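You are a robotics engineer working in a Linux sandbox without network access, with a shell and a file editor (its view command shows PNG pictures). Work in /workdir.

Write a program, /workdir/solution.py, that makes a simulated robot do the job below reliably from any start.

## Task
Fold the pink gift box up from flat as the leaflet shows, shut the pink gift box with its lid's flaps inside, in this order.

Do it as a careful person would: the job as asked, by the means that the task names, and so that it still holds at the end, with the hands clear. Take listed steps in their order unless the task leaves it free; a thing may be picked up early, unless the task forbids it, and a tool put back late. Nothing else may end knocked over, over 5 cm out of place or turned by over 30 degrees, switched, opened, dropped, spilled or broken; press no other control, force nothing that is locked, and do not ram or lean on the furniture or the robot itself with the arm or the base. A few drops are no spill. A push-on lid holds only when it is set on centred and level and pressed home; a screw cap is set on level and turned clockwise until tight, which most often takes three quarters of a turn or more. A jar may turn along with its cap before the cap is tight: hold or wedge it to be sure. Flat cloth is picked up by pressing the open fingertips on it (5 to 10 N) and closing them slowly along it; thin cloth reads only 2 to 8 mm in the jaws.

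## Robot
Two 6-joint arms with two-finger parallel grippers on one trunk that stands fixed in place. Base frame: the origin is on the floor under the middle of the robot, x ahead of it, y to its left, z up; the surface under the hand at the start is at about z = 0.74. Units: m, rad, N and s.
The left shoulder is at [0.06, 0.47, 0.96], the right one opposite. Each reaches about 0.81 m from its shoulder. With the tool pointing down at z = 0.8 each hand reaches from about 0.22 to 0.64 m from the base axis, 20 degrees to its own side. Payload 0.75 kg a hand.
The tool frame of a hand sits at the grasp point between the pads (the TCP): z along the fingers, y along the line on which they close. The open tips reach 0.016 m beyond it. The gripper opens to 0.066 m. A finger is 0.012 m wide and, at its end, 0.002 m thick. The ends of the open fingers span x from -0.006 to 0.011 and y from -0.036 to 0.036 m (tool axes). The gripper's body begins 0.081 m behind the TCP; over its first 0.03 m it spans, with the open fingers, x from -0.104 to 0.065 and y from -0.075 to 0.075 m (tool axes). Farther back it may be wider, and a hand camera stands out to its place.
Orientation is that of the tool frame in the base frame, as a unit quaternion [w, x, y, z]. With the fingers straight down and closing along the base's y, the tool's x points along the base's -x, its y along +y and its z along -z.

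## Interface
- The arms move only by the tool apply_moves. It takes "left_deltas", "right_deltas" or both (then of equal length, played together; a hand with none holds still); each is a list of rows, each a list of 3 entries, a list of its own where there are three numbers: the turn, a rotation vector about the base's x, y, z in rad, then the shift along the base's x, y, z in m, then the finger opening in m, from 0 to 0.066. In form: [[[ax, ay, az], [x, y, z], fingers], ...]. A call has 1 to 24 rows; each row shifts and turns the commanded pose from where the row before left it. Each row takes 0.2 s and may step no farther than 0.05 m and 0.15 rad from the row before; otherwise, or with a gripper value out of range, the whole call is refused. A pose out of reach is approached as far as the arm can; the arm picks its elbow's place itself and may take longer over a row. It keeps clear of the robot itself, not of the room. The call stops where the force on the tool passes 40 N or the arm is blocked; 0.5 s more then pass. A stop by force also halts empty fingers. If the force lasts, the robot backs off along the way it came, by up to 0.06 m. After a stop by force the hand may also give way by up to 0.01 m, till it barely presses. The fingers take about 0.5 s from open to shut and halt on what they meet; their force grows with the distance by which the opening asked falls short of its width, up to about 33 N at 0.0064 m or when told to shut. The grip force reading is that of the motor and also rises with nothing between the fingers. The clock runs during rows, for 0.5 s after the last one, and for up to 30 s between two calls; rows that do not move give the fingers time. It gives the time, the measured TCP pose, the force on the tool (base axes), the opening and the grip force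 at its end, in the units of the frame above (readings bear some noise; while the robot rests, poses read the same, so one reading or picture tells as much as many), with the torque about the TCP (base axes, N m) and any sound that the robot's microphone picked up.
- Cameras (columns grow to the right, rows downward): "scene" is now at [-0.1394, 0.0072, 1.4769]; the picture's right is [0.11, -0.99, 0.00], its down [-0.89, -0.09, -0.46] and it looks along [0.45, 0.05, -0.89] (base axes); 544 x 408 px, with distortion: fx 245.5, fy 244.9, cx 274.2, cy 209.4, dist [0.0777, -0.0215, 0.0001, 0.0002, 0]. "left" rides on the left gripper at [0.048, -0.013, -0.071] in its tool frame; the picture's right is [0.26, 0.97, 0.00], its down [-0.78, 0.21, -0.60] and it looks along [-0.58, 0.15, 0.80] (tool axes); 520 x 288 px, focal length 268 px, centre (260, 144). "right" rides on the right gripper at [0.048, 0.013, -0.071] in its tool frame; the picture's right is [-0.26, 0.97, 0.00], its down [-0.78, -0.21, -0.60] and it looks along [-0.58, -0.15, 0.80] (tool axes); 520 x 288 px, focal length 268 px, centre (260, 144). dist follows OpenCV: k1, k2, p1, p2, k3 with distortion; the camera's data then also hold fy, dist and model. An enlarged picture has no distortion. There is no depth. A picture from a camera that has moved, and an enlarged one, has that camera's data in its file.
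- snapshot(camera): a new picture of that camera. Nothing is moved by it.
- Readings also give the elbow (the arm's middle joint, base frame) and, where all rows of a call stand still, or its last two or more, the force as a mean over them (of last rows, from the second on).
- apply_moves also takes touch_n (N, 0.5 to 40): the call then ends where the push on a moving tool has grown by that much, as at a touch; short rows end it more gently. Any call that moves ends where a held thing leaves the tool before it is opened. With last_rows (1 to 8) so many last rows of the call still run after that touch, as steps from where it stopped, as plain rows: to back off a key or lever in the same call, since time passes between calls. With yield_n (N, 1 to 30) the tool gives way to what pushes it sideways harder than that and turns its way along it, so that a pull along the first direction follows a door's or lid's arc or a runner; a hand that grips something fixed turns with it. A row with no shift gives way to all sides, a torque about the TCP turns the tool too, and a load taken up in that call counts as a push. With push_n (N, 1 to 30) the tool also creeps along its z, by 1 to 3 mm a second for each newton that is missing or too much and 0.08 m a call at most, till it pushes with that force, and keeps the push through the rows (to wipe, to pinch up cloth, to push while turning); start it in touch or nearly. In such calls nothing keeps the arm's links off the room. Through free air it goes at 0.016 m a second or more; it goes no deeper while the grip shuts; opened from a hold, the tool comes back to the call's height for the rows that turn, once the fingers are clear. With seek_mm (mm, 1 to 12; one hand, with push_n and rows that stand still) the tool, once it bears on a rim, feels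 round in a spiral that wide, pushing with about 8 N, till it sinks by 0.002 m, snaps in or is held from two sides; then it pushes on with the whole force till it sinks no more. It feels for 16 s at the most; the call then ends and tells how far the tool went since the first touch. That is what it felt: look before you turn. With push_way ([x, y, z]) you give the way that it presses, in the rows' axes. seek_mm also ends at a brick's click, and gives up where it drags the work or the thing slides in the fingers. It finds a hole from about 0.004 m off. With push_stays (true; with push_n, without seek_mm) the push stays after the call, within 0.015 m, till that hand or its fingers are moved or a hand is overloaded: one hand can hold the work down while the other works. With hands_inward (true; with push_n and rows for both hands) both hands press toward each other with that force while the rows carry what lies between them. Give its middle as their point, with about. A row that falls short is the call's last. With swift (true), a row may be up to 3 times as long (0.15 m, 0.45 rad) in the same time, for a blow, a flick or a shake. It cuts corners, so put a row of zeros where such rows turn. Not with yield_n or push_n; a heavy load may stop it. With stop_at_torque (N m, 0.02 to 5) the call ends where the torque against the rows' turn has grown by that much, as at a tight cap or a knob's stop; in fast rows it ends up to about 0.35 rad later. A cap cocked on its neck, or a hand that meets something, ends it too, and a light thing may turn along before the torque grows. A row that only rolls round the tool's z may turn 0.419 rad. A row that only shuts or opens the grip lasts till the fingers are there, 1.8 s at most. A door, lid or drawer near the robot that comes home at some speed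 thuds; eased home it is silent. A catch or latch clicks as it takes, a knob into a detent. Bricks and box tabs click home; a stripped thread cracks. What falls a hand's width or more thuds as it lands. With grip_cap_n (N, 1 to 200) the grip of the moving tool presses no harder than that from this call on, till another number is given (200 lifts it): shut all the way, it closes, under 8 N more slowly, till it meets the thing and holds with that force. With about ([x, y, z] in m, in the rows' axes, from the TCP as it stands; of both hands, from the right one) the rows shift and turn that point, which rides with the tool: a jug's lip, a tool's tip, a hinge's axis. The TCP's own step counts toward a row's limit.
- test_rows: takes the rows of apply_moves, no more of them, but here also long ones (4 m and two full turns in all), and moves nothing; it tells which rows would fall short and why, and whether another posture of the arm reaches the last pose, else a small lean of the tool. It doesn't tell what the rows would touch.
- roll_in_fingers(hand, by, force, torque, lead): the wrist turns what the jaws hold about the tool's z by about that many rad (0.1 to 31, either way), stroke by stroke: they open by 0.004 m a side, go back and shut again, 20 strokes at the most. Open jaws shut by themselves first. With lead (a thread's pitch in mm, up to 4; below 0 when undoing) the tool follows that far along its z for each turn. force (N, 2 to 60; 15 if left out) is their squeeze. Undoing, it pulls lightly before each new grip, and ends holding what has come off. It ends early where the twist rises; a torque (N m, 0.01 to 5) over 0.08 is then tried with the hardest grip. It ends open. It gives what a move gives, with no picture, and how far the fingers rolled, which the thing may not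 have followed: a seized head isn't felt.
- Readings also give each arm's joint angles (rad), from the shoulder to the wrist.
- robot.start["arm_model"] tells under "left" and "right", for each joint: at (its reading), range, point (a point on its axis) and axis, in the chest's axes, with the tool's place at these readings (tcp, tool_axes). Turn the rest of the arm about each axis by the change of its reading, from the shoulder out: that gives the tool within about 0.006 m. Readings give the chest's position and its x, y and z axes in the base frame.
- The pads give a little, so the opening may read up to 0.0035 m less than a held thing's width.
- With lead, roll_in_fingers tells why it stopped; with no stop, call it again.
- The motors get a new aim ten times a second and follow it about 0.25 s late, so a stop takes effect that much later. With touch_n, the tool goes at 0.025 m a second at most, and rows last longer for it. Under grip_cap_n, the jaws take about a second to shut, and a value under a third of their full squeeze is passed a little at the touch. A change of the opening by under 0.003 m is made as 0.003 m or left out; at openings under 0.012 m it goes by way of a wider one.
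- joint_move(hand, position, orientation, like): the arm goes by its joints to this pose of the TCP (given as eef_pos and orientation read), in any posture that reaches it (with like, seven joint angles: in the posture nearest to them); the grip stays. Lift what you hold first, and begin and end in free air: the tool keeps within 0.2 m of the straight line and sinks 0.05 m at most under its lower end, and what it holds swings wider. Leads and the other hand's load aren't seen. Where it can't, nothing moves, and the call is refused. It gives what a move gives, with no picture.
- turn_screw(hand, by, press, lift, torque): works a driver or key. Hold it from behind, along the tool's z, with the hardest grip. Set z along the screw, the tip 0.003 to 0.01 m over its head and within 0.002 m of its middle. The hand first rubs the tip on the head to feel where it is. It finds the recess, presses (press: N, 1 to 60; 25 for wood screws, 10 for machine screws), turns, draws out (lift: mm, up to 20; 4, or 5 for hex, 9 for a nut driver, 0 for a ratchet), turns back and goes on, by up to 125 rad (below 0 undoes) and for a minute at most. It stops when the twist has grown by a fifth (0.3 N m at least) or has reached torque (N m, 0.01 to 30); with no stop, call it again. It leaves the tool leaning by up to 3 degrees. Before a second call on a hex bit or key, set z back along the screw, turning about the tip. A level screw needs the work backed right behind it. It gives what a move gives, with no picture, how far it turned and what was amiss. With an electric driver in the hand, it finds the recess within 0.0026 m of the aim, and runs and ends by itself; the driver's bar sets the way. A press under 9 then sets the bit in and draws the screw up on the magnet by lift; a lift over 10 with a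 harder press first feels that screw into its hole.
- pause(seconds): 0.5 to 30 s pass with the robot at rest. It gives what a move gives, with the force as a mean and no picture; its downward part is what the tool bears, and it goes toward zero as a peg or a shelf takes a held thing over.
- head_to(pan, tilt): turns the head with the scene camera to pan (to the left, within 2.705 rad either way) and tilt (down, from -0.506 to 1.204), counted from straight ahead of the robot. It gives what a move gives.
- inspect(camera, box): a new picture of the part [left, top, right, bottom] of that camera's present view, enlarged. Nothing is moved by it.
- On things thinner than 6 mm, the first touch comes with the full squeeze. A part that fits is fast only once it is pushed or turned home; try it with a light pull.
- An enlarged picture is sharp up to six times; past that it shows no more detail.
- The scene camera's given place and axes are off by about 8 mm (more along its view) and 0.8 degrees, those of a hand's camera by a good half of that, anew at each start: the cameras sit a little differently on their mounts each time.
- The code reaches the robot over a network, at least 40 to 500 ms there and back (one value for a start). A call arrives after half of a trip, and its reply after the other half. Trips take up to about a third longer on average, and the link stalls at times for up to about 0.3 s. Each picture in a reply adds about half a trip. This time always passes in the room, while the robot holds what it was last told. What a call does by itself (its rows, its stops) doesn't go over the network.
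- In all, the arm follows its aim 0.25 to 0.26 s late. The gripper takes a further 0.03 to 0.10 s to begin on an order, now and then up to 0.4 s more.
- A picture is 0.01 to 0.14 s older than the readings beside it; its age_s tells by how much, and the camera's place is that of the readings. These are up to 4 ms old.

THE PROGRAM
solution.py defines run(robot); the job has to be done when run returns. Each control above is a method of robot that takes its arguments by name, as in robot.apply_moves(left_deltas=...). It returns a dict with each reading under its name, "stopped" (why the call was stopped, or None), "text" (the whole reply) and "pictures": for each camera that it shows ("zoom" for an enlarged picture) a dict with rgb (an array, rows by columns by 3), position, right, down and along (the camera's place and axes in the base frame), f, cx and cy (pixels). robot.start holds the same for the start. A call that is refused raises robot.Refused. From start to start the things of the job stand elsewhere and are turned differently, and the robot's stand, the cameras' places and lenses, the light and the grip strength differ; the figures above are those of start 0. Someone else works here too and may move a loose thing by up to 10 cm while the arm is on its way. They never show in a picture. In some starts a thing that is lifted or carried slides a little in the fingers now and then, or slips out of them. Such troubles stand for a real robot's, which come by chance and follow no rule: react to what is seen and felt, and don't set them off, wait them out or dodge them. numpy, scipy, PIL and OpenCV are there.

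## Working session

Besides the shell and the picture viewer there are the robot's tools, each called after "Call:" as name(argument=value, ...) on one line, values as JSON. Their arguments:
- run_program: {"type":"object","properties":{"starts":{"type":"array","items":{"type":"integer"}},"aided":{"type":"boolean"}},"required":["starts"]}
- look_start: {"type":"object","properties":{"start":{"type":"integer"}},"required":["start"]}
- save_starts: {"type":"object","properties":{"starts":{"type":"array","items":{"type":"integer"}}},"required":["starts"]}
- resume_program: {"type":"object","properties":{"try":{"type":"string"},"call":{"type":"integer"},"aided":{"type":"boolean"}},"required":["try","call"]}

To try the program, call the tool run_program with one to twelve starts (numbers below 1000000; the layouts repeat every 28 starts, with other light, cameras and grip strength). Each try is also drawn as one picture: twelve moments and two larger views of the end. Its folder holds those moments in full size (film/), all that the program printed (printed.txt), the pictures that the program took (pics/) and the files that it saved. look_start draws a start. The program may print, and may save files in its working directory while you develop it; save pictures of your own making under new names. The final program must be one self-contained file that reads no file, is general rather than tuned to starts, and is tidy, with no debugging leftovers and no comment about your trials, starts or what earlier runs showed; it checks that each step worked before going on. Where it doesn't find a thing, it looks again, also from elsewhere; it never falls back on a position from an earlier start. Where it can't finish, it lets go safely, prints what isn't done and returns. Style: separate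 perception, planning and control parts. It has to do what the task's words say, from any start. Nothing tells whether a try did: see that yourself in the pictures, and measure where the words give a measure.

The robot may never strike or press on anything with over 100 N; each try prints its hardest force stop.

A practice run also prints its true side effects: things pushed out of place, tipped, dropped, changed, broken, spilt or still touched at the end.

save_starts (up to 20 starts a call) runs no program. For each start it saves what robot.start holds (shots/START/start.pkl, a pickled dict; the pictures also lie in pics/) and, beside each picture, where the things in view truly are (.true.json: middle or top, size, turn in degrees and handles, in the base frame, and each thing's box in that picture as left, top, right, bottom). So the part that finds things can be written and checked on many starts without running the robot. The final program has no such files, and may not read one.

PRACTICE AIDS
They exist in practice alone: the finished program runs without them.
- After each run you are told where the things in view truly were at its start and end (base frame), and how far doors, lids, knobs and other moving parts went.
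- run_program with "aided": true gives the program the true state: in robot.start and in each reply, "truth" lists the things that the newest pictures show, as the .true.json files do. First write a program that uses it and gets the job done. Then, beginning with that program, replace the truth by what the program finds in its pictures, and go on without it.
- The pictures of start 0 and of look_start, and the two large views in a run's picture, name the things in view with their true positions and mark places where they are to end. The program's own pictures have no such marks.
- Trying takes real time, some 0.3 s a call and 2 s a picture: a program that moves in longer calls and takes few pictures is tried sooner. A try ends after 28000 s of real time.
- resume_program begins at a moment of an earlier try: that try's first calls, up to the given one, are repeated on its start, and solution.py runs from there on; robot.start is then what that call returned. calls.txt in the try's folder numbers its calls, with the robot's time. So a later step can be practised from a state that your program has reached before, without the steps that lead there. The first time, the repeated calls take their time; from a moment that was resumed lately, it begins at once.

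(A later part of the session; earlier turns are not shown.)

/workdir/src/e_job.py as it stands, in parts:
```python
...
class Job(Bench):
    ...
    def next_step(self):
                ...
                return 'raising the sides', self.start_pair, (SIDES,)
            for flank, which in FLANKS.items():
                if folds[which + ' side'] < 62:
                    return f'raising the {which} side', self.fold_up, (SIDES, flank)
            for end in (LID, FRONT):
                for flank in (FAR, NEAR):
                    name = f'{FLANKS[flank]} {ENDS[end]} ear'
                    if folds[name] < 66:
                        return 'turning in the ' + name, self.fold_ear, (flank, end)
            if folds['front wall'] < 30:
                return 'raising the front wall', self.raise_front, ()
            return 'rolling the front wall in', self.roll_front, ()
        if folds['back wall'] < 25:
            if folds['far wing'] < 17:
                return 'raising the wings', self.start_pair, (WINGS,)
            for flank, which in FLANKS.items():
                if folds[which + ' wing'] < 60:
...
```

Call:
run_program(starts=[11])

```text
start 11: the program ran to its end; ended at 11 s after 41 calls; force stops 0; side effects: none; picture: runs/074_start11/film.png
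truly, at the start (base frame, m): pink gift box middle [0.431, -0.038, 0.741], turned 9.0 degrees; pink gift box inner wall middle [0.454, -0.184, 0.741], turned to 0.0 degrees (shut 90.0, open 0.0); pink gift box left lid wing middle [0.299, 0.137, 0.741], turned to 0.0 degrees (shut 90.0, open 0.0); pink gift box wall top middle [0.45, -0.16, 0.741], turned to -0.0 degrees (shut 90.0, open 0.0); pink gift box left back ear middle [0.304, 0.041, 0.741], turned to 0.0 degrees (shut 90.0, open 0.0); pink gift box lid middle [0.401, 0.151, 0.741], turned to 0.0 degrees (shut 90.0, open 0.0); pink gift box back wall middle [0.416, 0.059, 0.741], turned to -0.0 degrees (shut 90.0, open 0.0); pink gift box front wall middle [0.446, -0.136, 0.741], turned to -0.0 degrees (shut 90.0, open 0.0); pink gift box left front ear middle [0.335, -0.155, 0.741], turned to -0.0 degrees (shut 90.0, open 0.0); pink gift box lid flap middle [0.388, 0.238, 0.741], turned to 0.0 degrees (shut 90.0, open 0.0); pink gift box left side middle [0.319, -0.056, 0.741], turned to 0.0 degrees (shut 90.0, open 0.0); pink gift box right front ear middle [0.558, -0.12, 0.741], turned to -0.0 degrees (shut 90.0, open 0.0); pink gift box right lid wing middle [0.503, 0.169, 0.741], turned to 0.0 degrees (shut 90.0, open 0.0); pink gift box right back ear middle [0.527, 0.075, 0.741], turned to 0.0 degrees (shut 90.0, open 0.0); pink gift box right side middle [0.543, -0.021, 0.741], turned to 0.0 degrees (shut 90.0, open 0.0); leaflet middle [0.698, 0.027, 0.873], turned -90.0 degrees
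truly, at the end (base frame, m): pink gift box middle [0.431, -0.038, 0.741], turned 9.0 degrees; pink gift box left side middle [0.319, -0.056, 0.741], turned to 0.0 degrees (shut 90.0, open 0.0); pink gift box left front ear middle [0.335, -0.155, 0.741], turned to -0.0 degrees (shut 90.0, open 0.0); pink gift box left back ear middle [0.304, 0.041, 0.741], turned to 0.0 degrees (shut 90.0, open 0.0); pink gift box front wall middle [0.446, -0.136, 0.741], turned to -0.0 degrees (shut 90.0, open 0.0); pink gift box back wall middle [0.416, 0.059, 0.741], turned to -0.0 degrees (shut 90.0, open 0.0); pink gift box wall top middle [0.45, -0.16, 0.741], turned to -0.0 degrees (shut 90.0, open 0.0); pink gift box inner wall middle [0.454, -0.184, 0.741], turned to 0.0 degrees (shut 90.0, open 0.0); pink gift box left lid wing middle [0.299, 0.137, 0.741], turned to 0.0 degrees (shut 90.0, open 0.0); pink gift box right side middle [0.543, -0.021, 0.741], turned to 0.0 degrees (shut 90.0, open 0.0); pink gift box lid middle [0.401, 0.151, 0.741], turned to 0.0 degrees (shut 90.0, open 0.0); pink gift box right back ear middle [0.527, 0.075, 0.741], turned to 0.0 degrees (shut 90.0, open 0.0); pink gift box lid flap middle [0.388, 0.238, 0.741], turned to 0.0 degrees (shut 90.0, open 0.0); pink gift box right lid wing middle [0.503, 0.169, 0.741], turned to 0.0 degrees (shut 90.0, open 0.0); leaflet middle [0.698, 0.027, 0.873], turned -90.0 degrees
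truly, parts that move: pink gift box inner wall turns from 90 (shut) to 0 (open) degrees: 0 at the start, 0 to 0 on the way, 0 at the end; pink gift box left lid wing turns from 90 (shut) to 0 (open) degrees: 0 at the start, 0 to 0 on the way, 0 at the end; pink gift box wall top turns from 90 (shut) to 0 (open) degrees: -0 at the start, -0 to -0 on the way, -0 at the end; pink gift box left back ear turns from 90 (shut) to 0 (open) degrees: 0 at the start, 0 to 0 on the way, 0 at the end; pink gift box lid turns from 90 (shut) to 0 (open) degrees: 0 at the start, 0 to 0 on the way, 0 at the end; pink gift box back wall turns from 90 (shut) to 0 (open) degrees: -0 at the start, -0 to -0 on the way, -0 at the end; pink gift box front wall turns from 90 (shut) to 0 (open) degrees: -0 at the start, -0 to -0 on the way, -0 at the end; pink gift box left front ear turns from 90 (shut) to 0 (open) degrees: -0 at the start, -0 to -0 on the way, -0 at the end
 130.]
-18 -14 40 ['right hand would fall short: row 1, 2 (row 1: joint 6 at its end (1 is at the sh', ' the shoulder) 0.071'] [ 63.  34. 125. 169.  23. 159.]
-18 -14 50 ['right hand would fall short: row 1, 2 (row 1: joint 6 at its end (1 is at the sh', 'right hand would fall short: row 1, 2 (row 1: joint 6 at its end (1 is at the sh'] [ 60.  38. 128. 160.  39. 163.]
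-18 -14 60 ['right hand would fall short: row 1, 2 (row 1: joint 6 at its end (1 is at the sh', 'right hand would fall short: row 1, 2 (row 1: joint 6 at its end (1 is at the sh'] [ 56.  43. 129. 154.  54. 163.]
-18 5 20 ["e robot's body 0.038", "e robot's body 0.014"] [ 69.  30. 114. -39.  14.  12.]
-18 5 30 ["right hand would fall short: row 1, 2 (row 1: the arm can't take that pose from ", ' the shoulder) 0.014'] [  67.   29.  121. -147.    5.  118.]
-18 5 40 [' the shoulder) 0.073', ' the shoulder) 0.049'] [ 63.  30. 126. 167.  20. 161.]
-18 5 50 ['right hand would fall short: row 1, 2 (row 1: joint 6 at its end (1 is at the sh', 'right hand would fall short: row 1, 2 (row 1: joint 6 at its end (1 is at the sh'] [ 60.  34. 129. 159.  36. 165.]
-18 5 60 ['right hand would fall short: row 1, 2 (row 1: joint 6 at its end (1 is at the sh', 'right hand would fall short: row 1, 2 (row 1: joint 6 at its end (1 is at the sh'] [ 56.  39. 131. 153.  52. 165.]
-18 25 20 ["e robot's body 0.031", "e robot's body 0.006"] [ 69.  27. 114. -32.  17.   5.]
-18 25 30 ["e robot's body 0.032", "e robot's body 0.008"] [  67.   26.  121. -110.    3.   81.]
-18 25 40 [' the shoulder) 0.057', ' the shoulder) 0.032'] [ 63.  26. 127. 165.  17. 163.]
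-18 25 50 ['right hand would fall short: row 1, 2 (row 1: joint 6 at its end (1 is at the sh', ' the shoulder) 0.07'] [ 60.  30. 130. 157.  33. 167.]
-18 25 60 ['right hand would fall short: row 1, 2 (row 1: joint 6 at its end (1 is at the sh', 'right hand would fall short: row 1, 2 (row 1: joint 6 at its end (1 is at the sh'] [ 56.  35. 132. 152.  50. 167.]
-12 -9 20 ["e robot's body 0.032", "e robot's body 0.007"] [ 66.  33. 112. -11.  13. -16.]
-12 -9 30 ["e robot's body 0.032", "e robot's body 0.007"] [  64.   32.  119.  125.    4. -153.]
-12 -9 40 ["e robot's body 0.031", "e robot's body 0.006"] [ 61.  33. 124. 149.  20. 179.]
-12 -9 50 [' the shoulder) 0.059', ' the shoulder) 0.033'] [ 57.  37. 127. 150.  37. 175.]
-12 -9 60 ['right hand would fall short: row 1, 2 (row 1: joint 6 at its end (1 is at the sh', ' the shoulder) 0.071'] [ 54.  42. 128. 148.  52. 172.]
```

```bash
cd /workdir && cat dev/tr.py; cat dev/film.py; python3 dev/tr.py 72 13 480 492 l; python3 dev/tr.py 72 12 $(grep '== raising the back' runs/072_start12/out.txt | cut -d' ' -f1) $(grep '== shutting' runs/072_start12/out.txt | head -1| cut -d' ' -f1) l
```

```text
"""tr RUN START FROM TO : true place at each picture"""
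exec(open('/workdir/dev/w.py').read())
r,st,a,b=map(int,sys.argv[1:5]); last={}
for e in log(r,st):
    if a<=e['n']<=b:
        if e.get('true'):
            (x,y,yaw,t),f=e['true']; print(e['n'],e['cam'][0],'%.0f %.0f %.1f'%(x,y,yaw),t or '',*['%s=%.0f'%(AB(n),v) for n,v in f.items() if last and abs(v-last.get(n,0))>3],end=' | '); last=f
        elif len(sys.argv)>5 and 'left_eef_pos' in e['r']: print('\n',e['n'],*['%s%s w%.0f F%s'%(h[0],(np.array(e['r'][h+'_eef_pos'])*1000-[0,0,740]).round(),e['r'][h+'_gripper_width']*1000,np.round(e['r'][h+'_wrist_force'])) for h in HANDS if h[0] in sys.argv[5]],end=' ')
"""film RUN START FROM TO [cam] [cols]: sheet of logged pictures"""
exec(open('/workdir/dev/w.py').read())
r,st,a,b=map(int,sys.argv[1:5]); cam=sys.argv[5] if len(sys.argv)>5 else 'scene'; cols=int(sys.argv[6]) if len(sys.argv)>6 else 3; crop=float(sys.argv[7]) if len(sys.argv)>7 else 0
ims=[]
for e in log(r,st):
    if a<=e['n']<=b and 'pic' in e and cam in (e['cam'],'all'):
        im=np.ascontiguousarray(cv2.imdecode(e['pic']['rgb'],1)[...,::-1])
        if crop and e['cam']=='scene':
            o,ax=e['belief'][:2]; c=project(pic(e['pic']),Frame(o,ax)(np.array([0,float(sys.argv[8]) if len(sys.argv)>8 else 0,30]))); w=im.shape[1]*crop; im=cv2.getRectSubPix(im,(int(w),int(w*0.75)),tuple(map(float,c))); im=cv2.resize(im,(544,408),interpolation=cv2.INTER_CUBIC)
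        cv2.putText(im,str(e['n']),(5,22),0,0.8,(255,255,0),2); ims.append(im)
sheet(ims,cols); print(len(ims))

 480 l[290. 109.  91.] w36 F[-0. -0. -5.] 
 481 l[382. 291. 169.] w66 F[ 3. -1. -4.] 482 s 381 76 0.0  | 
 483 l[382. 291. 170.] w66 F[ 3. -2. -5.] 
 484 l[357.   8.  78.] w50 F[-7. 10. -0.] 
 485 l[357.   8.  78.] w50 F[-6. 11.  1.] 486 s 381 76 0.0  | 
 487 l[364.  10.  67.] w50 F[-8. 11.  1.] 
 488 l[358.   9.  31.] w50 F[-0.  1.  3.] 
 489 l[358.   9.  29.] w8 F[ 4. -5.  5.] 
 490 l[364. 176. 194.] w16 F[4. 1. 1.] 491 s 387 167 0.9 77 lid=65 BW=13 | 
 492 l[364. 176. 194.] w16 F[4. 1. 1.] 473 r 360 -82 1.9  | 
 474 l[263. -48.  74.] w50 F[-4.  8.  2.] 475 s 360 -82 1.9  | 
 476 l[279. -54.  70.] w50 F[-4. 10.  4.] 
 477 l[271. -56.  33.] w50 F[-1.  1.  3.] 
 478 l[270. -56.  32.] w2 F[-5.  9.  2.] 
 479 l[294. 107.  37.] w2 F[ 1. -1.  4.] 480 s 381 80 0.3 1 | 
 481 l[285. 109.  38.] w2 F[ 1. -0.  3.] 482 s 372 84 1.3 1 | 
 483 l[287. 108.  35.] w36 F[-4.  6.  2.] 
 484 l[292. 115.  92.] w36 F[-1. -0. -5.] 
 485 l[378. 302. 169.] w66 F[ 1. -1. -6.] 486 s 372 84 1.3  | 
 487 l[379. 302. 170.] w66 F[-0. -1. -4.] 
 488 l[348.  20.  76.] w50 F[-6. 10.  1.] 
 489 l[348.  20.  76.] w50 F[-6. 10.  1.] 490 s 372 84 1.3  | 
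 491 l[359.  23.  72.] w50 F[-7. 10.  3.] 
 492 l[353.  17.  33.] w50 F[-1.  1.  4.] 
 493 l[354.  16.  32.] w8 F[-1. -0.  3.] 
 494 l[373. 208. 165.] w8 F[-4.  0.  5.] 
 495 l[374. 209. 165.] w8 F[-4. -0.  4.] 
 496 l[353.  15.  32.] w8 F[-6. 10.  2.] 
 497 l[353.  15.  32.] w40 F[-3.  5.  3.] 
 498 l[354.  13.  89.] w40 F[ 1. -1. -6.] 
 499 l[361.  18. 196.] w40 F[ 2. -2. -5.] 
 500 l[388. 350. 212.] w66 F[ 8. -2.  0.] 
 501 l[377. 366. 210.] w66 F[ 8. -1.  1.] 502 s 371 80 1.9  BW=36 | 503 l 371 80 1.9  | 504 r 371 80 1.9  | 
```

```bash
cd /workdir && python3 dev/film.py 72 13 486 502 all 3
```

```text
8
```

View /tmp/m.png

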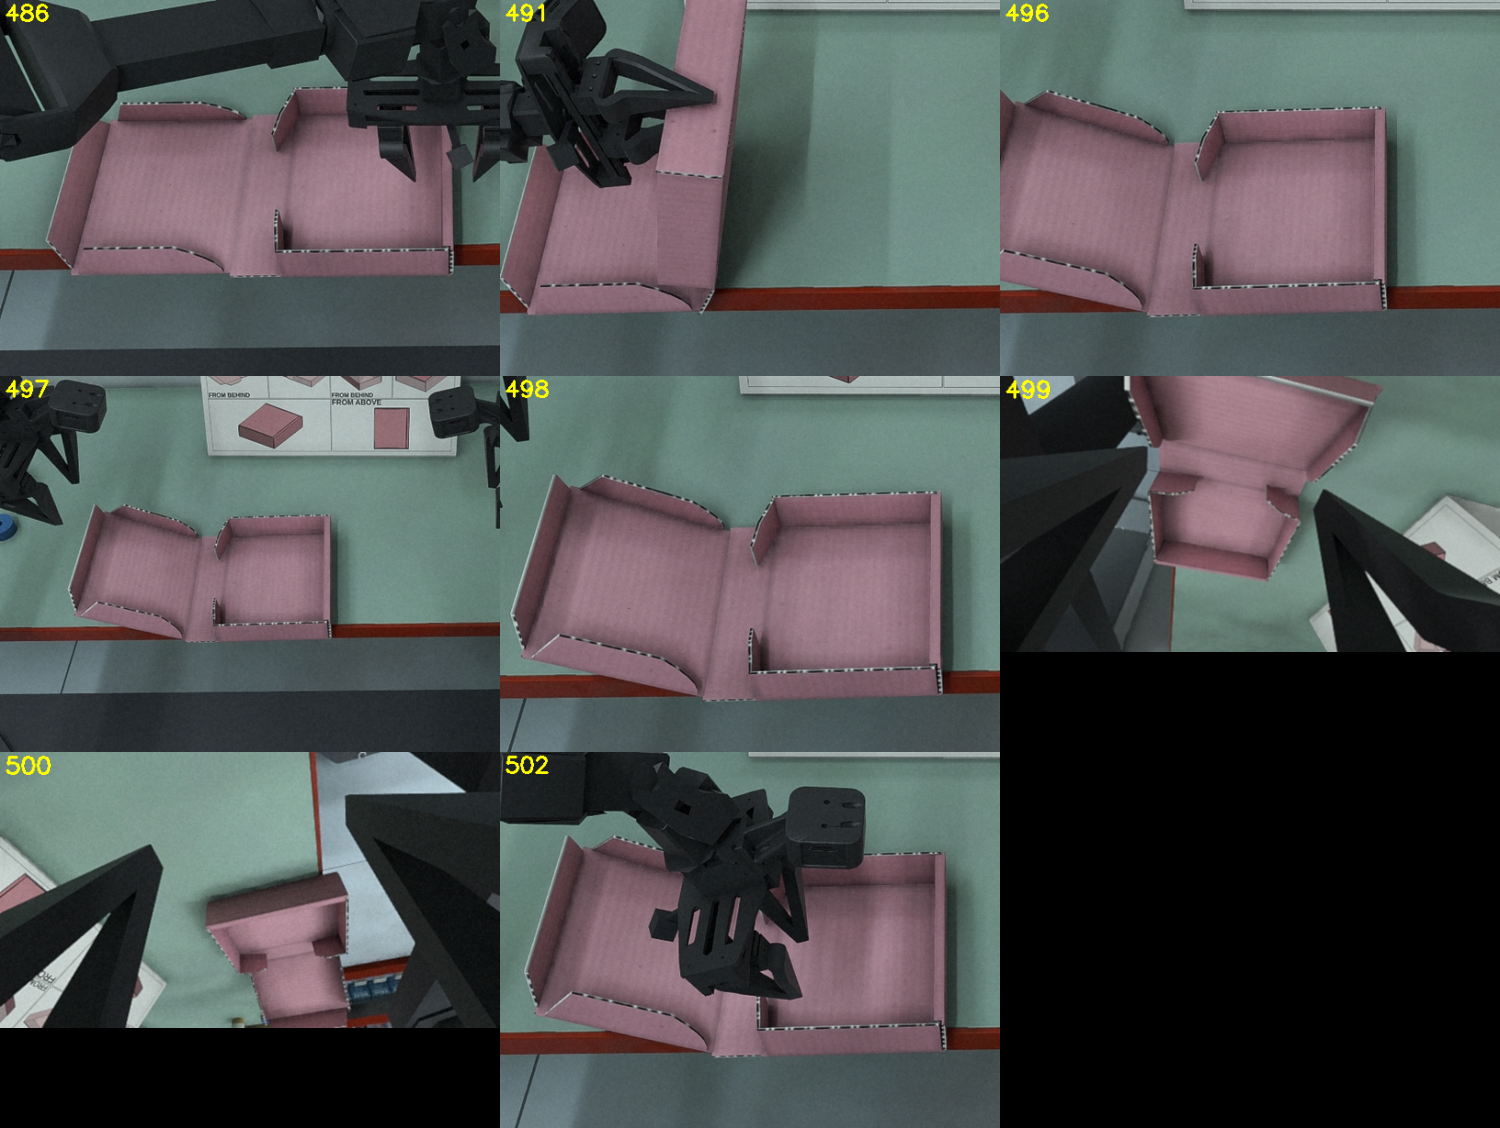

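```bash
cd /workdir && for s in 9 12 16; do dev/o 72 $s | sed -n '/== shutting/,$p' | cut -c1-200 | sed 's/[NF]BE=[0-9]*\((saw [0-9]*)\)\? \?//g; s/\(IW\|WT\)=[0-9]* //g' | grep -v '==\|UNDONE\|end t'; echo; done; for s in 9 12 13 14 15 16; do dev/o 72 $s | grep -h '==\|!!\|MISHAP' | awk '{printf "%s ", $0}' | sed 's/== //g; s/turning in the//g; s/raising the//g; s/ t=[0-9]*//g' | cut -c1-520; echo; done
```

```text
483   . shut_o 372 72 -1 L[-93 17 20]e[-2 -3 0]w2
501   . swing_ 416 16 1 lid=6 BW=76 L[ 2 108 66]e[ 2 2 -1]w66 F[ -1 -58 48]e[ 1 -0 5]w0
503   . swing_ 416 16 0 lid=23 BW=91 L[ 4 69 60]e[4 3 1]w66 F[ -1 -58 48]e[ 1 -1 5]w0
505   . swing_ 416 16 0 lid=62 BW=91 L[ 4 53 52]e[4 1 3]w66 F[ -1 -57 48]e[1 0 5]w0
507   . swing_ 416 16 0 lid=62 BW=91 L[ 5 53 51]e[5 1 3]w66 F[ -1 -57 48]e[1 0 5]w0
513  seen 416 14 0.0   IW=86(saw 90) lid=59 WT=94(saw 89) BW=91 
519   . tuck_f 418 10 1 flap=67 lid=65 L[ 5 57 55]e[6 1 7]w66 F[ 1 -57 93]e[ 1 -0 2]w43
521   . tuck_f 416 11 -0 flap=96 lid=65 L[ 3 53 56]e[ 4 -3 8]w66 F[ -3 -46 93]e[-3 6 4]w36
523   . tuck_f 414 7 -1 flap=126 lid=65 BW=86 L[ 1 50 57]e[ 2 -5 9]w66 F[ -6 -38 93]e[-6 9 6]w30
525   . tuck_f 414 7 -1 flap=132 lid=78 BW=88 L[ 1 48 58]e[ 2 -7 10]w66 F[ -6 -43 63]e[-6 11 5]w30
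527   . tuck_f 419 -1 -1 flap=94 lid=81 L[ 4 58 49]e[4 2 1]w66 F[ -1 -68 64]e[-1 4 3]w52
529   . tuck_f 417 -2 -1 flap=87 lid=92 L[ 3 58 48]e[ 4 3 -0]w66 F[ -3 -71 43]e[-3 2 2]w52
532   . tuck_f 417 -2 -1 flap=87 lid=93 BW=87 F[ -1 -69 62]e[-1 4 0]w52
537  seen 417 -2 -1.3   flap=87 IW=86(saw 90) lid=93 WT=94(saw 89) BW=87 

510   . shut_o 372 80 2 L[-91 24 16]e[ 1 4 -3]w2
528   . swing_ 417 25 2 lid=4 BW=74 L[ -4 111 59]e[-4 4 -8]w66 F[ -1 -59 47]e[ 1 -1 4]w0
530   . swing_ 417 25 2 lid=20 BW=91 L[-3 74 51]e[-3 8 -7]w66 F[ -1 -59 47]e[ 1 -1 4]w0
532   . swing_ 417 25 2 lid=64 BW=91 L[-5 55 48]e[-5 3 -1]w66 F[ -2 -58 46]e[ 1 -0 4]w0
534   . swing_ 417 25 2 lid=64 BW=91 L[-5 55 47]e[-5 3 -1]w66 F[ -2 -59 47]e[ 1 -1 4]w0
540  seen 417 22 0.9   lid=63 BW=90 
546   . tuck_f 417 18 1 flap=65 lid=65 L[-6 60 48]e[-6 4 0]w66 F[ 0 -59 92]e[ 0 -2 1]w44
548   . tuck_f 414 21 1 flap=91 lid=67 L[-8 52 53]e[-8 -4 5]w66 F[ -4 -49 90]e[-4 3 1]w35
550   . tuck_f 413 18 1 flap=114 lid=68 BW=87 L[-8 50 53]e[-8 -5 5]w66 F[ -5 -44 92]e[-5 3 5]w29
552   . tuck_f 412 17 1 flap=116 lid=82 BW=86 L[-9 50 53]e[-9 -6 5]w66 F[ -5 -50 61]e[-5 4 3]w29
554   . tuck_f 415 18 0 flap=90 lid=85 BW=86 L[-9 60 39]e[-9 4 -9]w66 F[ -1 -69 62]e[-1 2 1]w52
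556   . tuck_f 414 17 0 flap=87 lid=93 BW=87 L[-9 60 39]e[-10  4 -10]w66 F[ -2 -72 44]e[-2 1 2]w52
559   . tuck_f 414 17 0 flap=86 lid=93 BW=87 L[-11 121 114]e[-1 1 -5]w66 F[ -2 -72 60]e[-2 1 -2]w52
564  seen 414 17 0.3   flap=86 lid=93 BW=87 

487   . shut_o 375 68 -2 L[-93 22 19]e[-1 2 -1]w2
505   . swing_ 418 16 0 lid=11 BW=72 L[ 1 109 63]e[ 1 3 -4]w66 F[ 0 -56 46]e[ 1 -0 3]w0
507   . swing_ 418 16 0 lid=25 BW=91 L[ 2 70 56]e[ 2 3 -3]w66 F[ 0 -56 46]e[ 1 -1 3]w0
509   . swing_ 418 16 -0 lid=63 BW=91 L[ 6 54 50]e[6 1 1]w66 F[ -0 -55 46]e[1 1 3]w0
511   . swing_ 418 16 -0 lid=63 BW=91 L[ 6 54 50]e[6 1 1]w66 F[ -0 -55 46]e[1 1 3]w0
517  seen 417 11 -0.9   lid=60 BW=90 
523   . tuck_f 419 9 -1 flap=67 lid=65 L[ 7 60 52]e[6 2 4]w66 F[ 1 -56 93]e[1 1 2]w44
525   . tuck_f 416 11 -2 flap=98 lid=65 L[ 4 54 52]e[ 2 -3 4]w66 F[ -3 -45 93]e[-3 7 4]w36
527   . tuck_f 415 9 -2 flap=126 lid=66 BW=86 L[ 3 53 53]e[ 1 -4 4]w66 F[ -4 -36 95]e[-4 11 8]w29
529   . tuck_f 415 7 -2 flap=129 lid=79 BW=86 L[ 3 52 53]e[ 1 -5 5]w66 F[ -4 -42 64]e[-4 12 6]w29
531   . tuck_f 417 3 -2 flap=92 lid=83 BW=87 L[ 5 62 43]e[ 3 4 -5]w66 F[ -2 -66 63]e[-2 6 2]w52
533   . tuck_f 416 2 -2 flap=87 lid=93 L[ 5 62 43]e[ 3 4 -5]w66 F[ -3 -69 43]e[-3 4 1]w52
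536   . tuck_f 416 2 -2 flap=86 lid=93 BW=87 L[ 10 124 122]e[ 5 2 -1]w66 F[ -2 -68 61]e[-2 5 -0]w52
541  seen 416 2 -2.2   flap=86(saw 63) lid=93 BW=87 

0 finding the box 49  sides 92  far side 126  far back ear 146  near back ear 168  far front ear 200  near front ear 223  front wall 255 rolling the front wall in 293 !! heard: click, click 301  wings 344  far wing 378 setting the near wing 396 setting the far wing 414  lid's flap 448  back wall 477 shutting the lid 537 end 

0 finding the box 49  sides 111  far side 149  far back ear 170  near back ear 193  far front ear 225  near front ear 248  front wall 280 rolling the front wall in 318 !! heard: click, click 319 !! left hand : row 4 (row 4: the arm would meet the other arm; short by 0.009 m and 0.0 rad) 326  wings 369  far wing 403 setting the near wing 421 setting the far wing 439  lid's flap 473  back wall 504 shutting the lid 564 end 

0 finding the box 49  sides 109  far side 143  far back ear 163  near back ear 185  far front ear 217  near front ear 240  front wall 272 rolling the front wall in 316 !! heard: click, click 324  wings 367  far wing 401 setting the near wing 419 setting the far wing 437  lid's flap 471  back wall 490 !! stopped in row 21 (left hand): the force on the tool passed its limit at 40 N  490 MISHAP a move was stopped in row 21 (left hand): the force on the tool passed its limit at 40 N 500  back wall 520 !! stopped in row

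0 finding the box 49  sides 92  far side 126  far back ear 147  near back ear 170  far front ear 202  near front ear 225  front wall 257 rolling the front wall in 295 !! heard: click, click 303  wings 348  far wing 382 setting the near wing 400 setting the far wing 418  lid's flap 452  back wall 485 shutting the lid 551 shutting the lid 578 MISHAP the box has moved 590 shutting the lid 637 shutting the lid 660 MISHAP the lid does not stand over the box 667 end 

0 finding the box 49  sides 96  far side 130  far back ear 150  near back ear 172  far front ear 204  near front ear 227  front wall 259 rolling the front wall in 298 !! heard: click, click 306  wings 349  far wing 383 setting the near wing 401 setting the far wing 419  lid's flap 453  back wall 472 !! stopped in row 21 (left hand): the force on the tool passed its limit at 41 N  472 MISHAP a move was stopped in row 21 (left hand): the force on the tool passed its limit at 41 N 480  back wall 488 !! stopped in row 

0 finding the box 49  sides 94  far side 128  far back ear 148  near back ear 170  far front ear 202  near front ear 225  front wall 257 rolling the front wall in 295 !! heard: click, click 303  wings 346  far wing 380 setting the near wing 398 setting the far wing 416  lid's flap 450  back wall 481 shutting the lid 541 end 
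```

```bash
cd /workdir && python3 dev/film.py 72 14 530 545 scene 4 0.55 0
```

```text
7
```

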